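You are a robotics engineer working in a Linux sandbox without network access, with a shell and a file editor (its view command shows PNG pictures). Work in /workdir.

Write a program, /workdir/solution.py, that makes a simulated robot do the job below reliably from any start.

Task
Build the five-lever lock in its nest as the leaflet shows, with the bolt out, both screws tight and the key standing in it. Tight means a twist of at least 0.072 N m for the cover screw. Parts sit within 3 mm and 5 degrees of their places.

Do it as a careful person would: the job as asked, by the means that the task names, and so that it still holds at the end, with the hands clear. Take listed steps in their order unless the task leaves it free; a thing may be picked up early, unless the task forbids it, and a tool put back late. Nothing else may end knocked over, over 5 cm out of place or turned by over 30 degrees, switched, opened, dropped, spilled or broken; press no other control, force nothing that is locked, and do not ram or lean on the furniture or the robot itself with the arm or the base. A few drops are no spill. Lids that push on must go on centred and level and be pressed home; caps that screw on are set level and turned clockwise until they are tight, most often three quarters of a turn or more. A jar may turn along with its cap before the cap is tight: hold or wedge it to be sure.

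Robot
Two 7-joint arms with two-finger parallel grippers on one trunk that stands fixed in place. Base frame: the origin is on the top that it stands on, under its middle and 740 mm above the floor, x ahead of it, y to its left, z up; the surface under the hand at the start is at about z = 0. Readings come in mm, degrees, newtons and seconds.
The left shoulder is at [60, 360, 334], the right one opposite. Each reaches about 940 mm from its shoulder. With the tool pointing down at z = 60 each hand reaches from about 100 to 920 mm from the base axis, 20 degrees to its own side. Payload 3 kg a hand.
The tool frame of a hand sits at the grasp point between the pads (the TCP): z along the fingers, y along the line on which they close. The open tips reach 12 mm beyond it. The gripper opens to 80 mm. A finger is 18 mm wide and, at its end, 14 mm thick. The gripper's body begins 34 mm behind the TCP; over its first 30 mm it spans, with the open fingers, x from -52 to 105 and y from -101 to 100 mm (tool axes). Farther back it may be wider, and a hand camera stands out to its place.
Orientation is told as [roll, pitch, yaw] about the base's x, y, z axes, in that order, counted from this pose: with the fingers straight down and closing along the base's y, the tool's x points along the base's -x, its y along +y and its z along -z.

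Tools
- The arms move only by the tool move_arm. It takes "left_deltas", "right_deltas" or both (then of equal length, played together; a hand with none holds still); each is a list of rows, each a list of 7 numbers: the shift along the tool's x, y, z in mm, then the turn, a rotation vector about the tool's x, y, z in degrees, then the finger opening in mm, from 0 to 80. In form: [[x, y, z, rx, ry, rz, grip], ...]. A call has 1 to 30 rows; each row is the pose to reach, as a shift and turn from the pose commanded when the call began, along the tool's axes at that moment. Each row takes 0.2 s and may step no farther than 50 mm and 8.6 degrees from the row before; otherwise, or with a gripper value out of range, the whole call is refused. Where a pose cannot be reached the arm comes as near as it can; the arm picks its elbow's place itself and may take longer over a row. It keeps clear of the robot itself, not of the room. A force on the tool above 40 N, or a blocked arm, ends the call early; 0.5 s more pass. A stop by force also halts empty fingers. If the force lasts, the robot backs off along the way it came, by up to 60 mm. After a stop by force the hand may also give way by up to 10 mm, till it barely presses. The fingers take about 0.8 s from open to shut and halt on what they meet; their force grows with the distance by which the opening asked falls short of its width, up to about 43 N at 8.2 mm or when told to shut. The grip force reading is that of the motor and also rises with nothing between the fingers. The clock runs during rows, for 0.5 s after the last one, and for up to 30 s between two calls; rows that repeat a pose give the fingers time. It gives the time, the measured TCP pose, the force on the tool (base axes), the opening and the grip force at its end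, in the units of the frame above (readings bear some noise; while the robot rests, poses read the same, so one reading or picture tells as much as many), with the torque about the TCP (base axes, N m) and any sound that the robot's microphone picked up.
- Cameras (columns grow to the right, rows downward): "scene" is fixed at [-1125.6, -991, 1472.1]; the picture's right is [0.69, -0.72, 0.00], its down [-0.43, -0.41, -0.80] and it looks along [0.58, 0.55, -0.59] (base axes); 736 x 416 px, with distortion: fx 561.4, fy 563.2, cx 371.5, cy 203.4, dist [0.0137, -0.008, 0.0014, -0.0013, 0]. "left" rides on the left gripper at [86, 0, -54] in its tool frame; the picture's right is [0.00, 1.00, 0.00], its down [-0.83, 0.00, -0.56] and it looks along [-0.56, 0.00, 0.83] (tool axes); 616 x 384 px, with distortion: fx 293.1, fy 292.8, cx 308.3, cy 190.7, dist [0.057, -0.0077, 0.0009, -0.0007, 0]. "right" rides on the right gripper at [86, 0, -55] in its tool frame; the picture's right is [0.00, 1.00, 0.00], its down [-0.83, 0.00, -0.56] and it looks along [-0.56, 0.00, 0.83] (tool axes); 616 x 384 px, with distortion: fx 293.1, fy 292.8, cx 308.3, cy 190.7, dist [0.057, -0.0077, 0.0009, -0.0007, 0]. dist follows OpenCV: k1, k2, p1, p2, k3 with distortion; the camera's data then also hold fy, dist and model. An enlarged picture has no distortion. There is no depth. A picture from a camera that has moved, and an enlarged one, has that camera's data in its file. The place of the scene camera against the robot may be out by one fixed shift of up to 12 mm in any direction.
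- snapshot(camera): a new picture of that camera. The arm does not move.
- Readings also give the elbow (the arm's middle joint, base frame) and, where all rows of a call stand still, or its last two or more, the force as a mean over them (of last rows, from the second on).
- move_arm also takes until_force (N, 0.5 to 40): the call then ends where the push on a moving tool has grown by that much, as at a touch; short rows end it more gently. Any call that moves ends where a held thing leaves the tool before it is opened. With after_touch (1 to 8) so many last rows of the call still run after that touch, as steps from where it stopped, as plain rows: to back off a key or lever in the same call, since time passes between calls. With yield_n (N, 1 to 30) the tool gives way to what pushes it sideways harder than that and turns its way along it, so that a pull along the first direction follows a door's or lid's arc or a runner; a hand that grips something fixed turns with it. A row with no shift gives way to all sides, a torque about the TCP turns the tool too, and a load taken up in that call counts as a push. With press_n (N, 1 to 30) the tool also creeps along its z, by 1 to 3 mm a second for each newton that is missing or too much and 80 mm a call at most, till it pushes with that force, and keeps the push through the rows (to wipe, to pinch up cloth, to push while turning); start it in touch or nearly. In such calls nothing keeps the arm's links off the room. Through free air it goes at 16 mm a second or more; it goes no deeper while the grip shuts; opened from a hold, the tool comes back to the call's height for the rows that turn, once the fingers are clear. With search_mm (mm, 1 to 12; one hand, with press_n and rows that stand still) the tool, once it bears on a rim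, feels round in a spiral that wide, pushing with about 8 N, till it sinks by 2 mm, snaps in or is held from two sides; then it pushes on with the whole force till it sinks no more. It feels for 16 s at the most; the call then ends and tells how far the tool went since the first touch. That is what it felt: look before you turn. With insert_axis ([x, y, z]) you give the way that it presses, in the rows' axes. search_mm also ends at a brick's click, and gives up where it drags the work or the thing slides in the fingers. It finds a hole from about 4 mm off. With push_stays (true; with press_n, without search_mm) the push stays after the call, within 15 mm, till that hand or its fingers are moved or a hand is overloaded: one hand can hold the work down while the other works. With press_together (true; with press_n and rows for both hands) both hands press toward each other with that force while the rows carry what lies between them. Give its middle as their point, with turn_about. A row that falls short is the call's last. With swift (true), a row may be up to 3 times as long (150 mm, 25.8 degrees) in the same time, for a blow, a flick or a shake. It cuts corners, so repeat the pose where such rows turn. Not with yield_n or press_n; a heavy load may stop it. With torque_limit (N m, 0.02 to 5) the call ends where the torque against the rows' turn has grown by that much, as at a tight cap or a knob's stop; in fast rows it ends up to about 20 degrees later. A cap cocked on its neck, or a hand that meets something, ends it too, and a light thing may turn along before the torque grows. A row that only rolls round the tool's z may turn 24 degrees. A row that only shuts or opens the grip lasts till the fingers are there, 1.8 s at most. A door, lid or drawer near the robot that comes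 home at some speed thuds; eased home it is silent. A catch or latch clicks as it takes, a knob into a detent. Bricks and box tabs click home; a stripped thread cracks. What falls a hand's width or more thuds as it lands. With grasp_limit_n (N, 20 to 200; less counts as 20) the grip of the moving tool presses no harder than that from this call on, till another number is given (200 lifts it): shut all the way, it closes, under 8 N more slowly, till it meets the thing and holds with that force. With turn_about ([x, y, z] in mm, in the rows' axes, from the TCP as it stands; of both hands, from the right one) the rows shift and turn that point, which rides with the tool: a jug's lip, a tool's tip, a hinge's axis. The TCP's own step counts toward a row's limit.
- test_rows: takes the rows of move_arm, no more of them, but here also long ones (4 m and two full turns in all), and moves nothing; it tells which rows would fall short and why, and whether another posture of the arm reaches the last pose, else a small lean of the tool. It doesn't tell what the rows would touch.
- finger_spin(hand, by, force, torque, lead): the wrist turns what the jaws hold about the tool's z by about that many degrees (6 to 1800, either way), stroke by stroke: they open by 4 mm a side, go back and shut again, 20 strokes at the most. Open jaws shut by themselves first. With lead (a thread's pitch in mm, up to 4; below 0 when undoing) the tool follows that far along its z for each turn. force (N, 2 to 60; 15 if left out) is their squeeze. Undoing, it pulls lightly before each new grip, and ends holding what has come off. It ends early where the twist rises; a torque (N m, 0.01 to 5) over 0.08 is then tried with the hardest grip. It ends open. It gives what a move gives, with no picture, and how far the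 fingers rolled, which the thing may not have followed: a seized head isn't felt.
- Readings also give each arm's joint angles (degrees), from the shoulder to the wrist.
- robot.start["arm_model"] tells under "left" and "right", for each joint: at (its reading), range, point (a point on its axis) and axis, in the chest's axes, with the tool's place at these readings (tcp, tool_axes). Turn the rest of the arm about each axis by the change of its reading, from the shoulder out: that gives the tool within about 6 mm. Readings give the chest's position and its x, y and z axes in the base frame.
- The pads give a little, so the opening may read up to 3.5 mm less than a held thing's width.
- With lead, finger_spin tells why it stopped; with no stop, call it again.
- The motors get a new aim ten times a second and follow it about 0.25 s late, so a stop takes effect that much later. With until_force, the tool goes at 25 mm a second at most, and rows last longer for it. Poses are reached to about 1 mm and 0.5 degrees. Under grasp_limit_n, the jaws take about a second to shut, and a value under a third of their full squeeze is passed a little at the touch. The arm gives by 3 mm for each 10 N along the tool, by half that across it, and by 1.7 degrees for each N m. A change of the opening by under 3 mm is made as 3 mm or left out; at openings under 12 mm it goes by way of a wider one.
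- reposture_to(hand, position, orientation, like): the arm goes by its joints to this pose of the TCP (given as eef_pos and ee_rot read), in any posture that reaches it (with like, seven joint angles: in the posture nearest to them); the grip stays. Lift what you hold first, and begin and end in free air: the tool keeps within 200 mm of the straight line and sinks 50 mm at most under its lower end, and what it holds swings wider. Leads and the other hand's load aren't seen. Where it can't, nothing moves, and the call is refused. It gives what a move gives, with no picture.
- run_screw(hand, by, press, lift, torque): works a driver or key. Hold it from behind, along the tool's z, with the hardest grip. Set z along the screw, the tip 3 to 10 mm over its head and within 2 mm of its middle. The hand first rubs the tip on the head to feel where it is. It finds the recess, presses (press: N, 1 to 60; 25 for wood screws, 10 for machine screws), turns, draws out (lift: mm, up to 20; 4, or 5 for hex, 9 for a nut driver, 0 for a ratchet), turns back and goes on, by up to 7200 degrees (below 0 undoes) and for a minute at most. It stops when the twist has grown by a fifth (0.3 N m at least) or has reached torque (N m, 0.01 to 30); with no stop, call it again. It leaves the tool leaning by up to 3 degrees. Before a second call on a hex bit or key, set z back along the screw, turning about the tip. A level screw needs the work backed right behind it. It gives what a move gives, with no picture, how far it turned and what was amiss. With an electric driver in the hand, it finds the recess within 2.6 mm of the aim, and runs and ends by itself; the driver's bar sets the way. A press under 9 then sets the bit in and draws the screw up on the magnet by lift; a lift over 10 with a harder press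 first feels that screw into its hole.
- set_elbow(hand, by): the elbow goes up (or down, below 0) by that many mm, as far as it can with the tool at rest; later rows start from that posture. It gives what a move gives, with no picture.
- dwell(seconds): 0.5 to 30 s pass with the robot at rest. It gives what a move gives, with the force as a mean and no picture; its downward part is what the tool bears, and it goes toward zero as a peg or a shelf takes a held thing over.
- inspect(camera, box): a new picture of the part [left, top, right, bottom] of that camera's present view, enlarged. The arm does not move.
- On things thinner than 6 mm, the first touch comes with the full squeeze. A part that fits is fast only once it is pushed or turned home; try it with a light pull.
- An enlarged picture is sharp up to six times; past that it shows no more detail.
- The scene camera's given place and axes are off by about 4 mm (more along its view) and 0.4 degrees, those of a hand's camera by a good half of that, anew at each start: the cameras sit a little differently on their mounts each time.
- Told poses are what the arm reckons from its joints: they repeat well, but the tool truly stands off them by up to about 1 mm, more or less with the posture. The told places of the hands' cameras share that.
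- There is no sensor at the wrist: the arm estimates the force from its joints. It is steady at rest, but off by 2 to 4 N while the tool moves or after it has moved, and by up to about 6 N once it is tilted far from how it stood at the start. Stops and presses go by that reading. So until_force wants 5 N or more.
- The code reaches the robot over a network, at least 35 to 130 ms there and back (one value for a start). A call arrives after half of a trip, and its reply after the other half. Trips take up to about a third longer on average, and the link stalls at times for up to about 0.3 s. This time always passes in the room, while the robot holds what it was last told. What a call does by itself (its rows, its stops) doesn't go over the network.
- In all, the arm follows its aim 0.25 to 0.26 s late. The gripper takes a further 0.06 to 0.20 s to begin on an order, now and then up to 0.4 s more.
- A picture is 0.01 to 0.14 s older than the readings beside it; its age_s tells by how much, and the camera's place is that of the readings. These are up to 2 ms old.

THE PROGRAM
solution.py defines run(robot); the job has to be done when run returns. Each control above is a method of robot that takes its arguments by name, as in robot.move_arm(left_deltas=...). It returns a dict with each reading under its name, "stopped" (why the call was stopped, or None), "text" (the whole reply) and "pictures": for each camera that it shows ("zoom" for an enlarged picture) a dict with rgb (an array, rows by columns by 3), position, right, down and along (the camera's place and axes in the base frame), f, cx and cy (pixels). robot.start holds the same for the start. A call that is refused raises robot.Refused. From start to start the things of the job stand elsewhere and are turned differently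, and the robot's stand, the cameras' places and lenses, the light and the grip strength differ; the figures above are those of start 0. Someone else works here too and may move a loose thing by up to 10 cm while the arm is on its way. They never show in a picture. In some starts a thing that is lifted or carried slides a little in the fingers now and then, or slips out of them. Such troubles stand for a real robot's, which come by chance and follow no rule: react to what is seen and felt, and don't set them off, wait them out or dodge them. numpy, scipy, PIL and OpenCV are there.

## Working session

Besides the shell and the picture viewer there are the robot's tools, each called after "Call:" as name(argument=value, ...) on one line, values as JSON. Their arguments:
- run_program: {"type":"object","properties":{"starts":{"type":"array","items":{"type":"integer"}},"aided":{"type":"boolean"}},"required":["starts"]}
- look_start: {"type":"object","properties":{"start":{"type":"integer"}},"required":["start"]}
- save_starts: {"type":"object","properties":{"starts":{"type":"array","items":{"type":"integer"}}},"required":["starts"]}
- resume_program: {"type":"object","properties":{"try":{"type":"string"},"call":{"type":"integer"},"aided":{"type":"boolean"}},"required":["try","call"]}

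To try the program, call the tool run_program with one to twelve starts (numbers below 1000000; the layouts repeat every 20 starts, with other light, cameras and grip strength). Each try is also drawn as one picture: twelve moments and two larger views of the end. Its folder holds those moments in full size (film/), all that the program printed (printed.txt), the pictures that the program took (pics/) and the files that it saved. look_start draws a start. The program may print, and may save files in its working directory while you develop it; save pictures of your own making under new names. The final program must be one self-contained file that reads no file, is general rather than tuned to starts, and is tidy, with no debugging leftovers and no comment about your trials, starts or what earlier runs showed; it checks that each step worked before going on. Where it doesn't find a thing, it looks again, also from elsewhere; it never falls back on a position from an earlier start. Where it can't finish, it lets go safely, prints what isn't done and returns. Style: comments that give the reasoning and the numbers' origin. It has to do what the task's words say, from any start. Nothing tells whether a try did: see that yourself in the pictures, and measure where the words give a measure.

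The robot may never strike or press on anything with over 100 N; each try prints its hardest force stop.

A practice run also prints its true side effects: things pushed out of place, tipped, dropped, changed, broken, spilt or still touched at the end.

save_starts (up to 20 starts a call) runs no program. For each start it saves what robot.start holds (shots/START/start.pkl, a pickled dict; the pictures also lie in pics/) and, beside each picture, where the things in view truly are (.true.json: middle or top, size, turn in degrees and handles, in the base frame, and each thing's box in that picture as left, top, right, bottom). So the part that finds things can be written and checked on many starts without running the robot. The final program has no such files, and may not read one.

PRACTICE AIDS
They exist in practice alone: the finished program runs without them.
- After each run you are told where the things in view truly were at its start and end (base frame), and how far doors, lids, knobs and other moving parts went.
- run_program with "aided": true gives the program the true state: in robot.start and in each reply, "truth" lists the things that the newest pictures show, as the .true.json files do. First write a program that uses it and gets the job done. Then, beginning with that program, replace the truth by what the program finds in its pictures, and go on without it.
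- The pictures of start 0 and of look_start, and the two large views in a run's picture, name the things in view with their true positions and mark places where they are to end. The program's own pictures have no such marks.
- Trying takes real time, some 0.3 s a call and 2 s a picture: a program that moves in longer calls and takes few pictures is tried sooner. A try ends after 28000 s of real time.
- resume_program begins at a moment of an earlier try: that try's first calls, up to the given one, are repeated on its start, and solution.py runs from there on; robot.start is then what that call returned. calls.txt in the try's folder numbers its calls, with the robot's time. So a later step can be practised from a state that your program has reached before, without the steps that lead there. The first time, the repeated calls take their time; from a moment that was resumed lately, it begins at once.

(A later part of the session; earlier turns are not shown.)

Call:
run_program(starts=[173,177,168,179,166,161])

```text
start 173: the program ran to its end; ended at 904 s after 618 calls; force stops 0; side effects: none; picture: runs/058_start173/film.png
truly, at the start (base frame, mm): deadbolt middle [256.0, -80.0, 9.0], turned -105.0 degrees; red-dot lever middle [307.0, 299.0, 13.0], turned -1.0 degrees; green-dot lever middle [310.0, 468.0, 13.0], turned -3.0 degrees; white-dot lever middle [309.0, 238.0, 13.0], turned 7.0 degrees; blue-dot lever middle [310.0, 413.0, 13.0], turned -1.0 degrees; black-dot lever middle [310.0, 354.0, 13.0], turned 3.0 degrees; keyhole curtain middle [202.0, 200.0, 9.0], turned -86.0 degrees; lock cover middle [380.0, -62.0, 7.0], turned -81.0 degrees; lever key middle [266.0, -273.0, 41.0], turned -90.0 degrees; cover screw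 middle [240.0, -359.0, 4.0], turned -106.0 degrees; cover screw middle [268.0, -34.0, 22.0], turned -61.0 degrees; leaflet middle [509.0, 328.0, 133.0], turned -88.0 degrees; yellow screwdriver middle [544.0, -65.0, 15.0], turned -66.0 degrees; lock case middle [303.0, 98.0, 20.0], turned -90.0 degrees; stock carton middle [650.0, -340.0, 45.0], turned -95.0 degrees
truly, at the end (base frame, mm): deadbolt middle [316.0, 112.0, 20.0], turned -90.0 degrees; red-dot lever middle [321.0, 87.0, 15.0], turned -88.0 degrees; green-dot lever middle [319.0, 87.0, 17.0], turned -88.0 degrees; white-dot lever middle [321.0, 87.0, 19.0], turned -88.0 degrees; blue-dot lever middle [322.0, 87.0, 22.0], turned -88.0 degrees; black-dot lever middle [320.0, 87.0, 24.0], turned -88.0 degrees; lock cover middle [303.0, 97.0, 37.0], turned -90.0 degrees; lever key middle [283.0, 96.0, 49.0], turned -89.0 degrees; cover screw middle [272.0, 145.0, 28.0], turned 173.0 degrees; cover screw middle [334.0, 51.0, 28.0], turned -73.0 degrees; lock case middle [303.0, 98.0, 20.0], turned -90.0 degrees; yellow screwdriver middle [544.0, -65.0, 15.0], turned -66.0 degrees; leaflet middle [509.0, 328.0, 133.0], turned -88.0 degrees
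the bolt slipped out of the fingers
the red lever slipped out of the fingers
the screw 2 does not look seated
the key is not where it was
the key does not look seated

start 177: the program ran to its end; ended at 2227 s after 1071 calls; force stops 0; side effects: none; picture: runs/058_start177/film.png
truly, at the start (base frame, mm): deadbolt middle [98.0, -94.0, 9.0], turned 158.0 degrees; red-dot lever middle [310.0, 148.0, 13.0], turned 2.0 degrees; green-dot lever middle [310.0, 317.0, 13.0], turned -3.0 degrees; white-dot lever middle [310.0, 91.0, 13.0], turned 1.0 degrees; blue-dot lever middle [310.0, 263.0, 13.0], turned -1.0 degrees; black-dot lever middle [310.0, 204.0, 13.0], turned 3.0 degrees; keyhole curtain middle [404.0, -71.0, 9.0], turned -91.0 degrees; lock cover middle [339.0, -337.0, 7.0], turned -78.0 degrees; lever key middle [266.0, -423.0, 41.0], turned -90.0 degrees; cover screw middle [186.0, -366.0, 3.0], turned -72.0 degrees; cover screw middle [193.0, -165.0, 4.0], turned 119.0 degrees; leaflet middle [594.0, 120.0, 133.0], turned -98.0 degrees; yellow screwdriver middle [461.0, -238.0, 15.0], turned -97.0 degrees; stock carton middle [650.0, -490.0, 45.0], turned -95.0 degrees; lock case middle [303.0, -52.0, 20.0], turned -90.0 degrees
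truly, at the end (base frame, mm): deadbolt middle [315.0, -38.0, 20.0], turned -90.0 degrees; lock cover middle [303.0, -52.0, 37.0], turned -90.0 degrees; lever key middle [266.0, -423.0, 41.0], turned -90.0 degrees; cover screw middle [186.0, -366.0, 3.0], turned -72.0 degrees; brass padlock middle [303.0, -768.0, 9.0], turned -82.0 degrees; key packet middle [413.0, -775.0, 9.0], turned -96.0 degrees; white box inner wall middle [353.0, -916.0, 2.0], turned to -0.0 degrees (shut 90.0, open 0.0); white box wall top middle [353.0, -945.0, 2.0], turned to -0.0 degrees (shut 90.0, open 0.0)
truly, parts that move: white box inner wall turns from 90 (shut) to 0 (open) degrees: -0 at the start, -0 to -0 on the way, -0 at the end; white box wall top turns from 90 (shut) to 0 (open) degrees: -0 at the start, -0 to -0 on the way, -0 at the end
the green lever slipped out of the fingers
there is no room for the left elbow
no hand can grasp the screw 2
no hand can grasp the screw 2
no hand can grasp the screw 2
no hand can grasp the screw 2
no hand can grasp the screw 2
no hand can grasp the screw 2
no hand can grasp the screw 2
no hand can grasp the screw 2
no hand can grasp the screw 2
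no hand can grasp the screw 2
no hand can grasp the screw 2
no hand can grasp the screw 2
no hand can grasp the screw 2
no hand can grasp the screw 2
no hand can grasp the screw 2
no hand can grasp the screw 2
no hand can grasp the screw 2
no hand can grasp the screw 2
no hand can grasp the screw 2
no hand can grasp the screw 2
no hand can grasp the screw 2
no hand can grasp the screw 2
no hand can grasp the screw 2
no hand can grasp the screw 2
no hand can grasp the screw 2
no hand can grasp the screw 2
no hand can grasp the screw 2
no hand can grasp the screw 2
no hand can grasp the screw 2
could not put in the screw 2
not done: put in the screw 2, tighten the screw 1, tighten the screw 2, put in the key

start 168: the program ran to its end; ended at 671 s after 472 calls; force stops 1, the hardest at 40 N; side effects: none; picture: runs/058_start168/film.png
truly, at the start (base frame, mm): deadbolt middle [146.0, 143.0, 9.0], turned -97.0 degrees; red-dot lever middle [310.0, 298.0, 13.0], turned 2.0 degrees; green-dot lever middle [310.0, 467.0, 13.0], turned -3.0 degrees; white-dot lever middle [310.0, 241.0, 13.0], turned 1.0 degrees; blue-dot lever middle [310.0, 413.0, 13.0], turned -1.0 degrees; black-dot lever middle [310.0, 354.0, 13.0], turned 3.0 degrees; keyhole curtain middle [149.0, -211.0, 9.0], turned 133.0 degrees; lock cover middle [363.0, -160.0, 7.0], turned -90.0 degrees; lever key middle [266.0, -273.0, 41.0], turned -90.0 degrees; yellow screwdriver middle [531.0, -87.0, 15.0], turned -78.0 degrees; leaflet middle [522.0, 310.0, 133.0], turned -75.0 degrees; stock carton middle [650.0, -340.0, 45.0], turned -95.0 degrees; lock case middle [303.0, 98.0, 20.0], turned -90.0 degrees
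truly, at the end (base frame, mm): deadbolt middle [316.0, 112.0, 20.0], turned -90.0 degrees; lock cover middle [304.0, 97.0, 37.0], turned -90.0 degrees; lever key middle [285.0, 97.0, 49.0], turned -91.0 degrees; cover screw middle [272.0, 145.0, 28.0], turned 0.0 degrees; cover screw middle [334.0, 51.0, 28.0], turned -65.0 degrees; lock case middle [303.0, 98.0, 20.0], turned -90.0 degrees; leaflet middle [522.0, 310.0, 133.0], turned -75.0 degrees; yellow screwdriver middle [531.0, -87.0, 15.0], turned -78.0 degrees
the fingers did not shut on the red lever

start 179: the program ran to its end; ended at 769 s after 531 calls; force stops 0; side effects: none; picture: runs/058_start179/film.png
truly, at the start (base frame, mm): deadbolt middle [151.0, -52.0, 9.0], turned -168.0 degrees; red-dot lever middle [310.0, 248.0, 13.0], turned 2.0 degrees; green-dot lever middle [310.0, 417.0, 13.0], turned -3.0 degrees; white-dot lever middle [310.0, 191.0, 13.0], turned 1.0 degrees; blue-dot lever middle [310.0, 363.0, 13.0], turned -1.0 degrees; black-dot lever middle [310.0, 304.0, 13.0], turned 3.0 degrees; keyhole curtain middle [393.0, -121.0, 9.0], turned -17.0 degrees; lock cover middle [302.0, -130.0, 7.0], turned 70.0 degrees; lever key middle [266.0, -323.0, 41.0], turned -90.0 degrees; cover screw middle [301.0, -219.0, 3.0], turned -54.0 degrees; cover screw middle [268.0, -394.0, 4.0], turned 65.0 degrees; stock carton middle [650.0, -390.0, 45.0], turned -95.0 degrees; leaflet middle [563.0, 204.0, 133.0], turned -86.0 degrees; yellow screwdriver middle [510.0, -170.0, 15.0], turned -98.0 degrees; lock case middle [303.0, 48.0, 20.0], turned -90.0 degrees
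truly, at the end (base frame, mm): deadbolt middle [315.0, 63.0, 20.0], turned -90.0 degrees; lock cover middle [303.0, 48.0, 37.0], turned -90.0 degrees; lever key middle [283.0, 47.0, 49.0], turned -91.0 degrees; lock case middle [303.0, 48.0, 20.0], turned -90.0 degrees; leaflet middle [563.0, 204.0, 133.0], turned -86.0 degrees; yellow screwdriver middle [510.0, -170.0, 15.0], turned -98.0 degrees; white box inner wall middle [353.0, -816.0, 2.0], turned to -0.0 degrees (shut 90.0, open 0.0); white box wall top middle [353.0, -845.0, 2.0], turned to -0.0 degrees (shut 90.0, open 0.0); white box front wall middle [353.0, -875.0, 2.0], turned to -0.0 degrees (shut 90.0, open 0.0); white box right front ear middle [240.0, -876.0, 2.0], turned to -0.0 degrees (shut 90.0, open 0.0); white box left front ear middle [466.0, -876.0, 2.0], turned to -0.0 degrees (shut 90.0, open 0.0)
truly, parts that move: white box inner wall turns from 90 (shut) to 0 (open) degrees: -0 at the start, -0 to -0 on the way, -0 at the end; white box wall top turns from 90 (shut) to 0 (open) degrees: -0 at the start, -0 to -0 on the way, -0 at the end; white box front wall turns from 90 (shut) to 0 (open) degrees: -0 at the start, -0 to -0 on the way, -0 at the end; white box right front ear turns from 90 (shut) to 0 (open) degrees: -0 at the start, -0 to -0 on the way, -0 at the end; white box left front ear turns from 90 (shut) to 0 (open) degrees: -0 at the start, -0 to -0 on the way, -0 at the end
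the curtain is not where it was
the screw 1 does not look seated

start 166: the program ran to its end; ended at 860 s after 583 calls; force stops 0; side effects: none; picture: runs/058_start166/film.png
truly, at the start (base frame, mm): deadbolt middle [421.0, 88.0, 9.0], turned -145.0 degrees; red-dot lever middle [310.0, 248.0, 13.0], turned 2.0 degrees; green-dot lever middle [310.0, 417.0, 13.0], turned -3.0 degrees; white-dot lever middle [310.0, 191.0, 13.0], turned 1.0 degrees; blue-dot lever middle [310.0, 363.0, 13.0], turned -1.0 degrees; black-dot lever middle [310.0, 304.0, 13.0], turned 3.0 degrees; keyhole curtain middle [148.0, -11.0, 9.0], turned 159.0 degrees; lock cover middle [289.0, -139.0, 7.0], turned -173.0 degrees; lever key middle [266.0, -323.0, 41.0], turned -90.0 degrees; cover screw middle [319.0, -108.0, 6.0], turned -167.0 degrees; cover screw middle [211.0, -201.0, 3.0], turned -49.0 degrees; leaflet middle [606.0, 210.0, 133.0], turned -85.0 degrees; yellow screwdriver middle [466.0, -147.0, 15.0], turned -93.0 degrees; lock case middle [303.0, 48.0, 20.0], turned -90.0 degrees
truly, at the end (base frame, mm): deadbolt middle [316.0, 62.0, 20.0], turned -90.0 degrees; lock cover middle [304.0, 48.0, 37.0], turned -90.0 degrees; lever key middle [284.0, 46.0, 49.0], turned -88.0 degrees; cover screw middle [334.0, 1.0, 28.0], turned 162.0 degrees; cover screw middle [272.0, 95.0, 28.0], turned 147.0 degrees; lock case middle [303.0, 48.0, 20.0], turned -90.0 degrees; yellow screwdriver middle [466.0, -147.0, 15.0], turned -93.0 degrees; leaflet middle [606.0, 210.0, 133.0], turned -85.0 degrees; white box inner wall middle [353.0, -816.0, 2.0], turned to -0.0 degrees (shut 90.0, open 0.0); white box wall top middle [353.0, -845.0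, 2.0], turned to -0.0 degrees (shut 90.0, open 0.0); white box front wall middle [353.0, -875.0, 2.0], turned to -0.0 degrees (shut 90.0, open 0.0); white box right front ear middle [240.0, -876.0, 2.0], turned to -0.0 degrees (shut 90.0, open 0.0); white box left front ear middle [466.0, -876.0, 2.0], turned to -0.0 degrees (shut 90.0, open 0.0)
truly, parts that move: white box inner wall turns from 90 (shut) to 0 (open) degrees: -0 at the start, -0 to -0 on the way, -0 at the end; white box wall top turns from 90 (shut) to 0 (open) degrees: -0 at the start, -0 to -0 on the way, -0 at the end; white box front wall turns from 90 (shut) to 0 (open) degrees: -0 at the start, -0 to -0 on the way, -0 at the end; white box right front ear turns from 90 (shut) to 0 (open) degrees: -0 at the start, -0 to -0 on the way, -0 at the end; white box left front ear turns from 90 (shut) to 0 (open) degrees: -0 at the start, -0 to -0 on the way, -0 at the end
the cover does not look seated
the screw 1 does not look seated

start 161: the program ran to its end; ended at 2448 s after 1671 calls; force stops 0; side effects: none; picture: runs/058_start161/film.png
truly, at the start (base frame, mm): deadbolt middle [372.0, -292.0, 9.0], turned -58.0 degrees; red-dot lever middle [310.0, 298.0, 13.0], turned 2.0 degrees; green-dot lever middle [310.0, 467.0, 13.0], turned -3.0 degrees; white-dot lever middle [310.0, 241.0, 13.0], turned 1.0 degrees; blue-dot lever middle [310.0, 413.0, 13.0], turned -1.0 degrees; black-dot lever middle [310.0, 354.0, 13.0], turned 3.0 degrees; keyhole curtain middle [164.0, 197.0, 9.0], turned 74.0 degrees; lock cover middle [57.0, -175.0, 7.0], turned 55.0 degrees; lever key middle [266.0, -273.0, 41.0], turned -90.0 degrees; leaflet middle [552.0,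 240.0, 133.0], turned -91.0 degrees; yellow screwdriver middle [446.0, -92.0, 15.0], turned -91.0 degrees; stock carton middle [650.0, -340.0, 45.0], turned -95.0 degrees
truly, at the end (base frame, mm): deadbolt middle [315.0, 114.0, 20.0], turned -90.0 degrees; lock cover middle [303.0, 98.0, 37.0], turned -90.0 degrees; lever key middle [283.0, 97.0, 49.0], turned -90.0 degrees; cover screw middle [272.0, 145.0, 28.0], turned 67.0 degrees; cover screw middle [334.0, 51.0, 28.0], turned -175.0 degrees; lock case middle [303.0, 98.0, 20.0], turned -90.0 degrees; leaflet middle [552.0, 240.0, 133.0], turned -91.0 degrees; yellow screwdriver middle [446.0, -92.0, 15.0], turned -91.0 degrees
the right arm was stopped on its way
the right arm was stopped on its way
the right arm was stopped on its way
the right arm was stopped on its way
the right arm was stopped on its way
the right arm was stopped on its way
the screw 1 does not look seated
the screw 1 does not look seated
the screw 1 does not look seated
the screw 1 does not look seated
the screw 1 does not look seated
the screw 1 does not look seated
the left arm was stopped
the screw 1 needs another grasp
the screw 1 does not look seated
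the screw 1 needs another grasp
the screw 1 does not look seated
the screw 1 does not look seated
the screw 1 does not look seated
the screw 1 does not look seated
the screw 1 does not look seated
the screw 2 does not look seated
screw 1 is not seen in its hole
```

```bash
cd /workdir; ls; wc -l src/*; cat dev/mk.sh; cat dev/l.sh; cat dev/s.sh; ls runs | tail -20
```

```text
__pycache__
dev
pics
runs
shots
solution.py
src
start0
    89 src/10_geom.py
   342 src/20_shapes.py
   288 src/30_vision.py
   301 src/40_room.py
   288 src/50_hand.py
   475 src/60_find.py
   594 src/70_job.py
  2377 total
#!/bin/bash
# dev build: sources with their #DEV lines, and the helpers
cd /workdir; cat src/[1-7]*.py dev/devkit.py "$@" > solution.py; python3 -m py_compile solution.py
#!/bin/bash
# l.sh run from to [width]
awk -v a=${2:-0} -v b=${3:-1e9} '$1>=a && $1<=b' /workdir/runs/$1/log.txt | grep -v -E "settle|cpu |  stroke" | sed -e 's/  */ /g; s/\[ /[/g; s/ \]/]/g' -e "s/'head pan, tilt: \[[-0-9., ]*\]',\?//; s/ \[\]$//" -e 's/stopped in row \([0-9]*\) ([a-z]* hand): the force on the tool changed.*/TOUCH row \1/; s/; another posture of the arm reaches the last pose/;AP/; s/ (1 is at the shoulder)//; s/[a-z]* hand would fall short://; s/the arm would meet/meets/; s/ and [0-9.]* degrees//; s/; no clear posture.*//; s/ score [0-9.]*$//; s/ slid q.*//' | cut -c1-${4:-190}
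#!/bin/bash
# s.sh run from to [pattern] : very compact log
/workdir/dev/l.sh $1 ${2:-0} ${3:-1e9} 230 | grep -E "${4:-stereo|>>|plan|drag |grip|look_round|DROP|test|uneasy|placed|seat}" | sed 's/ lever//; s/_lever//; s/hold //; s/ q \[.*//; s/ cost.*room/ room/; s/ miss.*gap/ gap/; s/ off \[.*gap/ gap/; s/ row [0-9, ]*(/ (/' | cut -c1-${5:-135}
052_start17
053_start17
054_start27
054_start37
055_start17
056_start153
056_start154
056_start155
056_start156
056_start157
056_start158
057_start3
057_start4
057_start7
058_start161
058_start166
058_start168
058_start173
058_start177
058_start179
```

```bash
cd /workdir; cat src/10_geom.py src/20_shapes.py
```

```text
import collections
import contextlib
import copy
import dataclasses
import functools
import heapq
import itertools
import math

import cv2
import numpy as np
from scipy.ndimage import gaussian_filter1d
from scipy.spatial.transform import Rotation


# ----------------------------------------------------------------------------------------------
# Poses: 4 x 4 matrices in mm; angles in degrees
# ----------------------------------------------------------------------------------------------

def frame(place=(0, 0, 0), axes=None):
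    T = np.eye(4)
    T[:3, 3] = place
    if axes is not None:
        T[:3, :3] = axes
    return T


def shift(x=0.0, y=0.0, z=0.0):
    return frame((x, y, z))


def turn(rx=0.0, ry=0.0, rz=0.0):
    return frame(axes=Rotation.from_rotvec([rx, ry, rz], degrees=True).as_matrix())


def inv(T):
    return frame(-T[:3, :3].T @ T[:3, 3], T[:3, :3].T)


def apply(T, points):
    return np.asarray(points, float) @ T[:3, :3].T + T[:3, 3]


def to_six(T):
    return np.r_[T[:3, 3], Rotation.from_matrix(T[:3, :3]).as_rotvec(degrees=True)]


def from_six(v):
    return shift(*v[:3]) @ turn(*v[3:])


def apart(A, B):
    """Distance (mm) and angle (degrees) between two poses."""
    v = to_six(inv(A) @ B)
    return np.linalg.norm(v[:3]), np.linalg.norm(v[3:])


def between(A, B, share):
    return A @ from_six(share * to_six(inv(A) @ B))


def raised(T, dz):
    return shift(z=dz) @ T


def heading(T):
    return math.degrees(math.atan2(T[1, 0], T[0, 0]))


def lean(T):
    """Angle between a frame's z and the vertical."""
    return math.degrees(math.acos(np.clip(T[2, 2], -1, 1)))


def steps(A, B, pace, swing=8.0):
    """Poses on the straight way from A to B, at most pace mm and swing degrees apart."""
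    distance, angle = apart(A, B)
    n = max(1, math.ceil(distance / pace), math.ceil(angle / swing))
    return [between(A, B, (i + 1) / n) for i in range(n)]


X, Y, Z = np.eye(3)
DOWN = turn(ry=180)  # the tool with its fingers straight down, closing along y


def tool_pose(place, roll=0.0, pitch=0.0, yaw=0.0):
    return frame(place) @ turn(rz=yaw) @ turn(ry=pitch) @ turn(rx=roll) @ DOWN


# ----------------------------------------------------------------------------------------------
# Edge models.  All sizes were measured in enlarged hand-camera pictures, to about 0.1 mm.
# ----------------------------------------------------------------------------------------------

def arc(cx, cy, r, start=0, end=360, n=24):
    a = np.radians(np.linspace(start, end, n + 1))
    if end - start == 360:
        a = a[:-1]
    return list(zip(cx + r * np.cos(a), cy + r * np.sin(a)))


def box(x0, x1, y0, y1, r=0.0, n=1):
    if not r:
        return [(x1, y1), (x0, y1), (x0, y0), (x1, y0)]
    return (arc(x1 - r, y1 - r, r, 0, 90, n) + arc(x0 + r, y1 - r, r, 90, 180, n)
            + arc(x0 + r, y0 + r, r, 180, 270, n) + arc(x1 - r, y0 + r, r, 270, 360, n))


def keyhole(cx, cy, r, half, length):
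    """A circle with a slot toward -y; the outline starts and ends at the slot's far end."""
    a = math.degrees(math.asin(half / r))
    return [(cx + half, cy - length)] + arc(cx, cy, r, a - 90, 270 - a, 14) + [(cx - half, cy - length)]


class Solid:
    """An outline with holes, drawn out from z0 to z1 of its own frame."""

    def __init__(self, outline, holes, z0, z1, pose):
        self.back = inv(pose)
        self.corners = apply(pose, [(x, y, z) for x, y in outline for z in (z0, z1)])
        self.plain = False  # whether its top is bare, so that small things show on it
        self.lo = np.r_[np.min(outline, 0) - 1, z0]
        self.hi = np.r_[np.max(outline, 0) + 1, z1]
        self.cells = min(10, 1200 / (self.hi - self.lo)[:2].max())  # map cells per mm
        mask = np.zeros(self.cell(self.hi)[::-1] + 2, np.uint8)
        for points, value in [(outline, 1)] + [(hole, 0) for hole in holes]:
            cv2.fillPoly(mask, [self.cell(np.array(points))], value)
        inside, outside = (cv2.distanceTransform(m, cv2.DIST_L2, 3) for m in (mask, 1 - mask))
        self.depth = (inside - mask - outside) / self.cells  # mm inside the outline

    def cell(self, P):
        return np.round((P[..., :2] - self.lo[:2]) * self.cells).astype(np.int32)

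    def distance(self, points):
        """How far each point is from this; below 0 inside."""
        P = apply(self.back, points)
        nearest = np.clip(P, self.lo, self.hi)
        depth = self.depth[tuple(self.cell(nearest).T[::-1])]
        inside = np.minimum(depth, np.minimum(P[:, 2] - self.lo[2], self.hi[2] - P[:, 2]))
        return np.where(inside > 0, -inside, np.sqrt(((P - nearest) ** 2).sum(1) + np.minimum(depth, 0) ** 2))

    def hides(self, points, eye, inset):
        """Whether the sight line from each point to the eye runs deeper than inset through this."""
        P = apply(self.back, points)
        ray = apply(self.back, eye) - P
        length = np.linalg.norm(ray, axis=1)
        ray /= length[:, None]
        ray[np.abs(ray) < 1e-6] = 1e-6
        ta, tb = (self.lo + [0, 0, inset] - P) / ray, (self.hi - [0, 0, inset] - P) / ray
        t0 = np.maximum(np.minimum(ta, tb).max(1), 0.3)
        t1 = np.minimum(np.maximum(ta, tb).min(1), length)
        hidden = t1 > t0
        if hidden.any():
            t = t0[hidden, None] + (t1 - t0)[hidden, None] * np.linspace(0, 1, 40)
            cell = self.cell(P[hidden, None, :2] + t[..., None] * ray[hidden, None, :2])
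            hidden[hidden] = (self.depth[cell[..., 1], cell[..., 0]] > inset).any(1)
        return hidden


class Shape:
    """Points along the edges of a thing, about step mm apart, and the solids that it is made of."""

    def __init__(self, step):
        self.step = step
        self.points, self.along = np.zeros((0, 3)), np.zeros((0, 3))
        self.faces = np.zeros((0, 2, 3))  # set on round surfaces, which show an edge only in outline
        self.solids, self.fixings = [], []
        self.pose = np.eye(4)  # frame in which the next pieces are given

    def line(self, a, b, faces=((0, 0, 0), (0, 0, 0))):
        a, b = apply(self.pose, [a, b])
        length = np.linalg.norm(b - a)
        if length > 0.05:
            n = max(1, round(length / self.step))
            self.points = np.r_[self.points, a + (np.arange(n)[:, None] + 0.5) / n * (b - a)]
            self.along = np.r_[self.along, [(b - a) / length] * n]
            self.faces = np.r_[self.faces, [np.array(faces) @ self.pose[:3, :3].T] * n]

    def loop(self, outline, z, closed=True):
        for a, b in zip(outline, outline[1:] + outline[:1] * closed):
            self.line((*a, z), (*b, z))

    def solid(self, outline, z0, z1, holes=()):
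        self.solids.append(Solid(outline, holes, z0, z1, self.pose))

    def fix(self, places, z):
        """The heads of the screws that hold it to the bench."""
        for x, y in places:
            self.solid(arc(x, y, 4.5), z, z + 3)
            self.fixings.append((x, y, z))

    def prism(self, outline, z0, z1, holes=(), foot=True, plain=False):
        self.solid(outline, z0, z1, holes)
        self.solids[-1].plain = plain
        for points in (outline, *holes):
            self.loop(points, z1)
            if foot:
                self.loop(points, z0)
            side = np.roll(points, -1, 0) - np.array(points)
            normals = np.c_[side[:, 1], -side[:, 0], 0 * side[:, 0]] / np.linalg.norm(side, axis=1)[:, None]
            for p, before, after in zip(points, np.roll(normals, 1, 0), normals):
                smooth = before @ after > 0.6
                self.line((*p, z0), (*p, z1), (before * smooth, after * smooth))

    def lathe(self, profile, rings, n=24):
        """A turned body from (radius, z) pairs; rings lists the pairs that show as circles."""
        for (r0, z0), (r1, z1) in zip(profile, profile[1:]):
            self.solid(arc(0, 0, min(r0, r1)), z0, z1)
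            for a in np.arange(n) * 2 * np.pi / n:
                faces = [((z1 - z0) * np.cos(b), (z1 - z0) * np.sin(b), r0 - r1) for b in (a - np.pi / n, a + np.pi / n)]
                self.line((r0 * np.cos(a), r0 * np.sin(a), z0), (r1 * np.cos(a), r1 * np.sin(a), z1), faces)
        for i in rings:
            self.loop(arc(0, 0, profile[i][0], n=n), profile[i][1])

    def ball(self):
        """Middle and radius of a ball round the whole."""
        points = np.concatenate([self.points] + [solid.corners for solid in self.solids])
        middle = (points.min(0) + points.max(0)) / 2
        return middle, np.linalg.norm(points - middle, axis=1).max()

    def distance(self, points):
        return np.min([solid.distance(points) for solid in self.solids], 0)

    def hides(self, points, eye, inset):
        hidden = np.zeros(len(points), bool)
        for solid in self.solids:
            hidden |= solid.hides(points, eye, inset)
        return hidden

    def showing(self, eye, most=10000):
        """Indices of edge points that an eye at this place sees, thinned out to about so many."""
        sight = eye - self.points
        sight /= np.linalg.norm(sight, axis=1)[:, None]
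        in_outline = np.einsum('nij,nj->ni', self.faces, sight).prod(1) <= 0
        end_on = np.abs((self.along * sight).sum(1)) > 0.97
        k = np.flatnonzero(in_outline & ~end_on)
        k = k[::1 + len(k) // most]
        return k[~self.hides(self.points[k], eye, 0.15)]


# The case's frame: origin on the bench under its middle, x from the bolt's opening toward the
# pivot, y away from the keyhole.
FLOOR, RIM, BOSS_TOP = 11.0, 32.4, 30.0
PIVOT = (34.0, 12.0)
KEYHOLE = (1.0, -19.0)
BOSSES = ((47.0, 31.0), (-47.0, -31.0))
ROOM_CORNER = shift(-600, 450) @ turn(rz=90)  # the nest is screwed to a bench that stands in a corner


def case_shape():
    s = Shape(1.5)
    outer = box(-58, 58, -42, 42, 3, 3)
    inner = [(-58, 25.6), (-55, 25.6), (-55, 39), (55, 39), (55, -39), (-55, -39), (-55, -1.6), (-58, -1.6)]
    s.solid(outer, 0, FLOOR)
    s.prism(outer[:8] + inner + outer[8:], FLOOR, RIM, foot=False)
    s.loop(inner, FLOOR, closed=False)
    for x, y in BOSSES:
        s.prism(arc(x, y, 5), FLOOR, BOSS_TOP - 0.5, [arc(x, y, 2.35)], foot=False)
    s.prism(arc(*PIVOT, 3.5), FLOOR, 26.5, foot=False)
    s.prism(arc(*PIVOT, 1.65), 26.5, 29.75, foot=False)
    s.prism(keyhole(*KEYHOLE, 10.65, 7.95, 11) + keyhole(*KEYHOLE, 8.05, 5.1, 11)[::-1], FLOOR, 13.9, foot=False)
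    return s


def corners(x, y):
    return list(itertools.product((-x, x), (-y, y)))


def nest_shape():
    """In the case's frame."""
    s = Shape(3.0)
    s.prism(box(-80, 80, -62.2, 62.2), 0, 8, foot=False)
    for sx, sy in corners(1, 1):
        corner = ((45, 42.3), (58.3, 42.3), (58.3, 30), (64.3, 30), (64.3, 48.3), (45, 48.3))
        s.solid([(sx * x, sy * y) for x, y in corner], 8, 16)
    s.fix(corners(73, 55), 8)
    return s


def rack_shape():
    s = Shape(3.0)
    s.prism(box(-155, 155, -42, 42), 0, 4, foot=False)
    for y in (-10.2, 19.9):
        s.prism(box(-140, 140, y - 3, y + 3), 4, 12, foot=False)
    s.fix(corners(148, 35), 4)
    return s


def block_shape():
    s = Shape(1.5)
    s.prism(box(-57, 57, -18.5, 18.5), 0, 3.5, foot=False)
    s.prism(box(-42, 42, -18.5, 18.5), 3.5, 27, foot=False)
    for x in (-4, -30):
        s.loop(arc(x, 2, 2.5, n=8), 27)
    s.fix(corners(50.5, 11.7), 3.5)
    return s


def leaflet_shape():
    """An A3 sheet that leans back toward +x on a folded foot."""
    s = Shape(6.0)
    sheet = [(-96, -210, 0), (-96, 210, 0), (47, 210, 265), (47, -210, 265)]
    for a, b in zip(sheet, sheet[1:] + sheet[:1]):
        s.line(a, b)
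    s.pose = turn(rx=90)
    s.solid([(-96, 0), (47, 265), (96, 0)], -210, 210)
    return s


def carton_shape():
    s = Shape(4.0)
    s.prism(box(-80, 80, -60, 60), 0, 90)
    return s


def post_shape(*stages):
    """A stack of cylinders, each given as (radius, top)."""
    s = Shape(30.0)
    for radius, top in stages:
        s.prism(arc(0, 0, radius), 0, top, foot=False)
    return s


def bolt_head_shape():
    s = Shape(1.0)
    s.prism(box(-57, -21.7, -13, 13, 0.8), 0, 18, plain=True)
    return s


def bolt_shape():
    s = bolt_head_shape()
    slot = arc(49.3, 0, 4.1, -90, 90, 4) + arc(36.4, 0, 4.1, 90, 270, 4)
    s.prism(box(-21.7, 56.9, -11, 11), 0, 2.9, [slot], plain=True)
    s.prism(box(2.2, 6.2, -2, 2), 2.9, 15.2)  # the stump
    s.solid(box(3, 5.4, -1.2, 1.2), 15.2, 17.9)
    s.loop(box(3.2, 5.2, -1, 1), 17.9)
    return s


def lever_shape(belly, gate):
    """Origin in the pivot hole.  The five differ in the belly's depth and the gate's place."""
    s = Shape(0.9)
    outline = ([(-54, 12), (-54, -12), (-40, -12), (-35.8, -12 - belly), (-27.8, -12 - belly), (-20.3, -12)]
               + arc(0, 0, 8, -72, 72, 6) + [(-20.1, 12)])
    window = [(-48.6, 5.9), (-48.6, -5.9), (-41.3, -5.9), (-41.3, gate - 2.25), (-35.6, gate - 2.25), (-35.6, -5.9),
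              (-28.4, -5.9), (-28.4, 5.9), (-35.6, 5.9), (-35.6, gate + 2.25), (-41.3, gate + 2.25), (-41.3, 5.9)]
    s.prism(outline, 0, 2, [window, arc(0, 0, 4.15, n=8)], foot=False)
    s.loop(arc(*DOT, 7), 2)
    for side in (-1, 1):  # the spring
        s.loop([(x + 0.38 * side, y + 0.5 * side) for x, y in ((1.1, 7.6), (-8.2, 16.1), (-22.6, 25.1))], 1.7, False)
    return s


def curtain_shape():
    s = Shape(0.6)
    s.prism(keyhole(0, 0, 7.5, 4.6, 11.4) + keyhole(0, 0, 3.4, 2.1, 11.4)[::-1], 0, 18.5)
    return s


def cover_shape(s):
    """Add the cover to the shape s."""
    x, y = KEYHOLE
    s.prism(box(-54.55, 54.55, -38.6, 38.6, 1.5), 0, 2.4, [arc(*b, 3.0, n=8) for b in BOSSES], plain=True)
    s.prism(arc(x, y, 8.4, 0, 180, 8) + arc(x, y - 8.1, 8.4, 180, 360, 8), 2.4, 14.3, [keyhole(x, y, 3.42, 2.05, 11.7)])
    s.prism(box(-40.2, 4.0, 11.95, 24.1), 2.3, 2.4, foot=False)  # the label
    return s


def shut_case_shape():
    s = case_shape()
    s.pose = shift(z=BOSS_TOP)
    return cover_shape(s)


def screw_shape(shank=True):
    """An M5 x 12 pan head screw; origin under the head, z from the tip toward the head."""
    s = Shape(0.5)
    if shank:
        s.lathe([(1.75, -12), (2.45, -10.8), (2.45, 0)], [0])
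    s.lathe([(4.6, 0), (4.6, 3.0), (3.4, 4.2)], [0, 1, 2])
    return s


def key_shape():
    """Origin at the tip, z up the shaft, the bit toward -y as in the keyhole."""
    s = Shape(0.7)
    s.lathe([(1.9, 0), (2.9, 1.5), (2.9, 52.3)], [0, 1])
    s.pose = turn(ry=-90)  # from here on, x runs up the shaft
    cuts = [(3.9 + 2.32 * (i + end), -depth) for i, depth in enumerate((9.7, 7.3, 8.9, 10.5, 8.1)) for end in (0, 1)]
    s.prism([(3.9, -2), *cuts, (15.5, -2)], -1.3, 1.3)
    s.prism(arc(63.1, 0, 13), -2, 2, [arc(65.1, 0, 6.5)])
    return s


def driver_shape():
    """Origin at the tip, z toward the handle's end."""
    s = Shape(1.5)
    s.lathe([(0.8, 0), (2.85, 4.2), (3.0, 15.8), (3.05, 100)], [2])
    s.lathe([(6, 100), (10.6, 103), (12.3, 106), (13.1, 110), (12.1, 121), (12.4, 126.3), (14.2, 136), (15.9, 148),
             (16.2, 189), (15.9, 196), (15.0, 199), (12.8, 202), (7, 205)], [5, 8])
    return s


@functools.lru_cache(maxsize=None)
def jaws_shape(gap):
    """Both fingers in the tool's frame: the pads' sharp edges, and the whole as a screen."""
    s = Shape(0.5)
    for side in (-1, 1):
        s.pose = shift(y=side * gap / 2)
        for a, b in (((8.96, 9.47, -4.7), (8.87, 9.53, 8.4)), ((8.82, 14.47, -4.8), (8.62, 14.45, 8.3)),
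                     ((8.95, 8.8, -5.70), (8.75, 1.0, -5.57)), ((-8.75, 0.9, -5.58), (-8.82, 7.9, -5.74)),
                     ((6.91, 1.0, 10.97), (7.02, 8.9, 11.10))):
            s.line(np.multiply(a, (1, side, 1)), np.multiply(b, (1, side, 1)))
        s.pose = s.pose @ frame(axes=[[0, 0, 1], [1, 0, 0], [0, 1, 0]])
        outline = [(-0.4, 12), (15, 12), (15, -5), (40, -36), (22, -36), (8, -6.2), (-0.4, -6.2)]
        s.solid([(side * y, z) for y, z in outline], -9.5, 9.5)
    return s


DOT = (-16.4, 0.0)
CASE, NEST, RACK, BLOCK = case_shape(), nest_shape(), rack_shape(), block_shape()
LEAFLET, CARTON = leaflet_shape(), carton_shape()
ARM_FOOT, MAST = post_shape((106, 15), (92, 30), (82, 140), (65, 400)), post_shape((46, 40), (22, 300))
BOLT, BOLT_HEAD, CURTAIN = bolt_shape(), bolt_head_shape(), curtain_shape()
COVER, SHUT_CASE = cover_shape(Shape(1.0)), shut_case_shape()
SCREW, HEAD, KEY, DRIVER = screw_shape(), screw_shape(shank=False), key_shape(), driver_shape()
# In the leaflet's order, steps 3 to 7, lowest first.
CUTS = {'red': (1.15, -2.9), 'green': (4.7, 3.05), 'white': (2.35, -1.45), 'blue': (0.0, 1.55), 'black': (3.55, 0.05)}
LEVERS = {colour: lever_shape(*cut) for colour, cut in CUTS.items()}
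```

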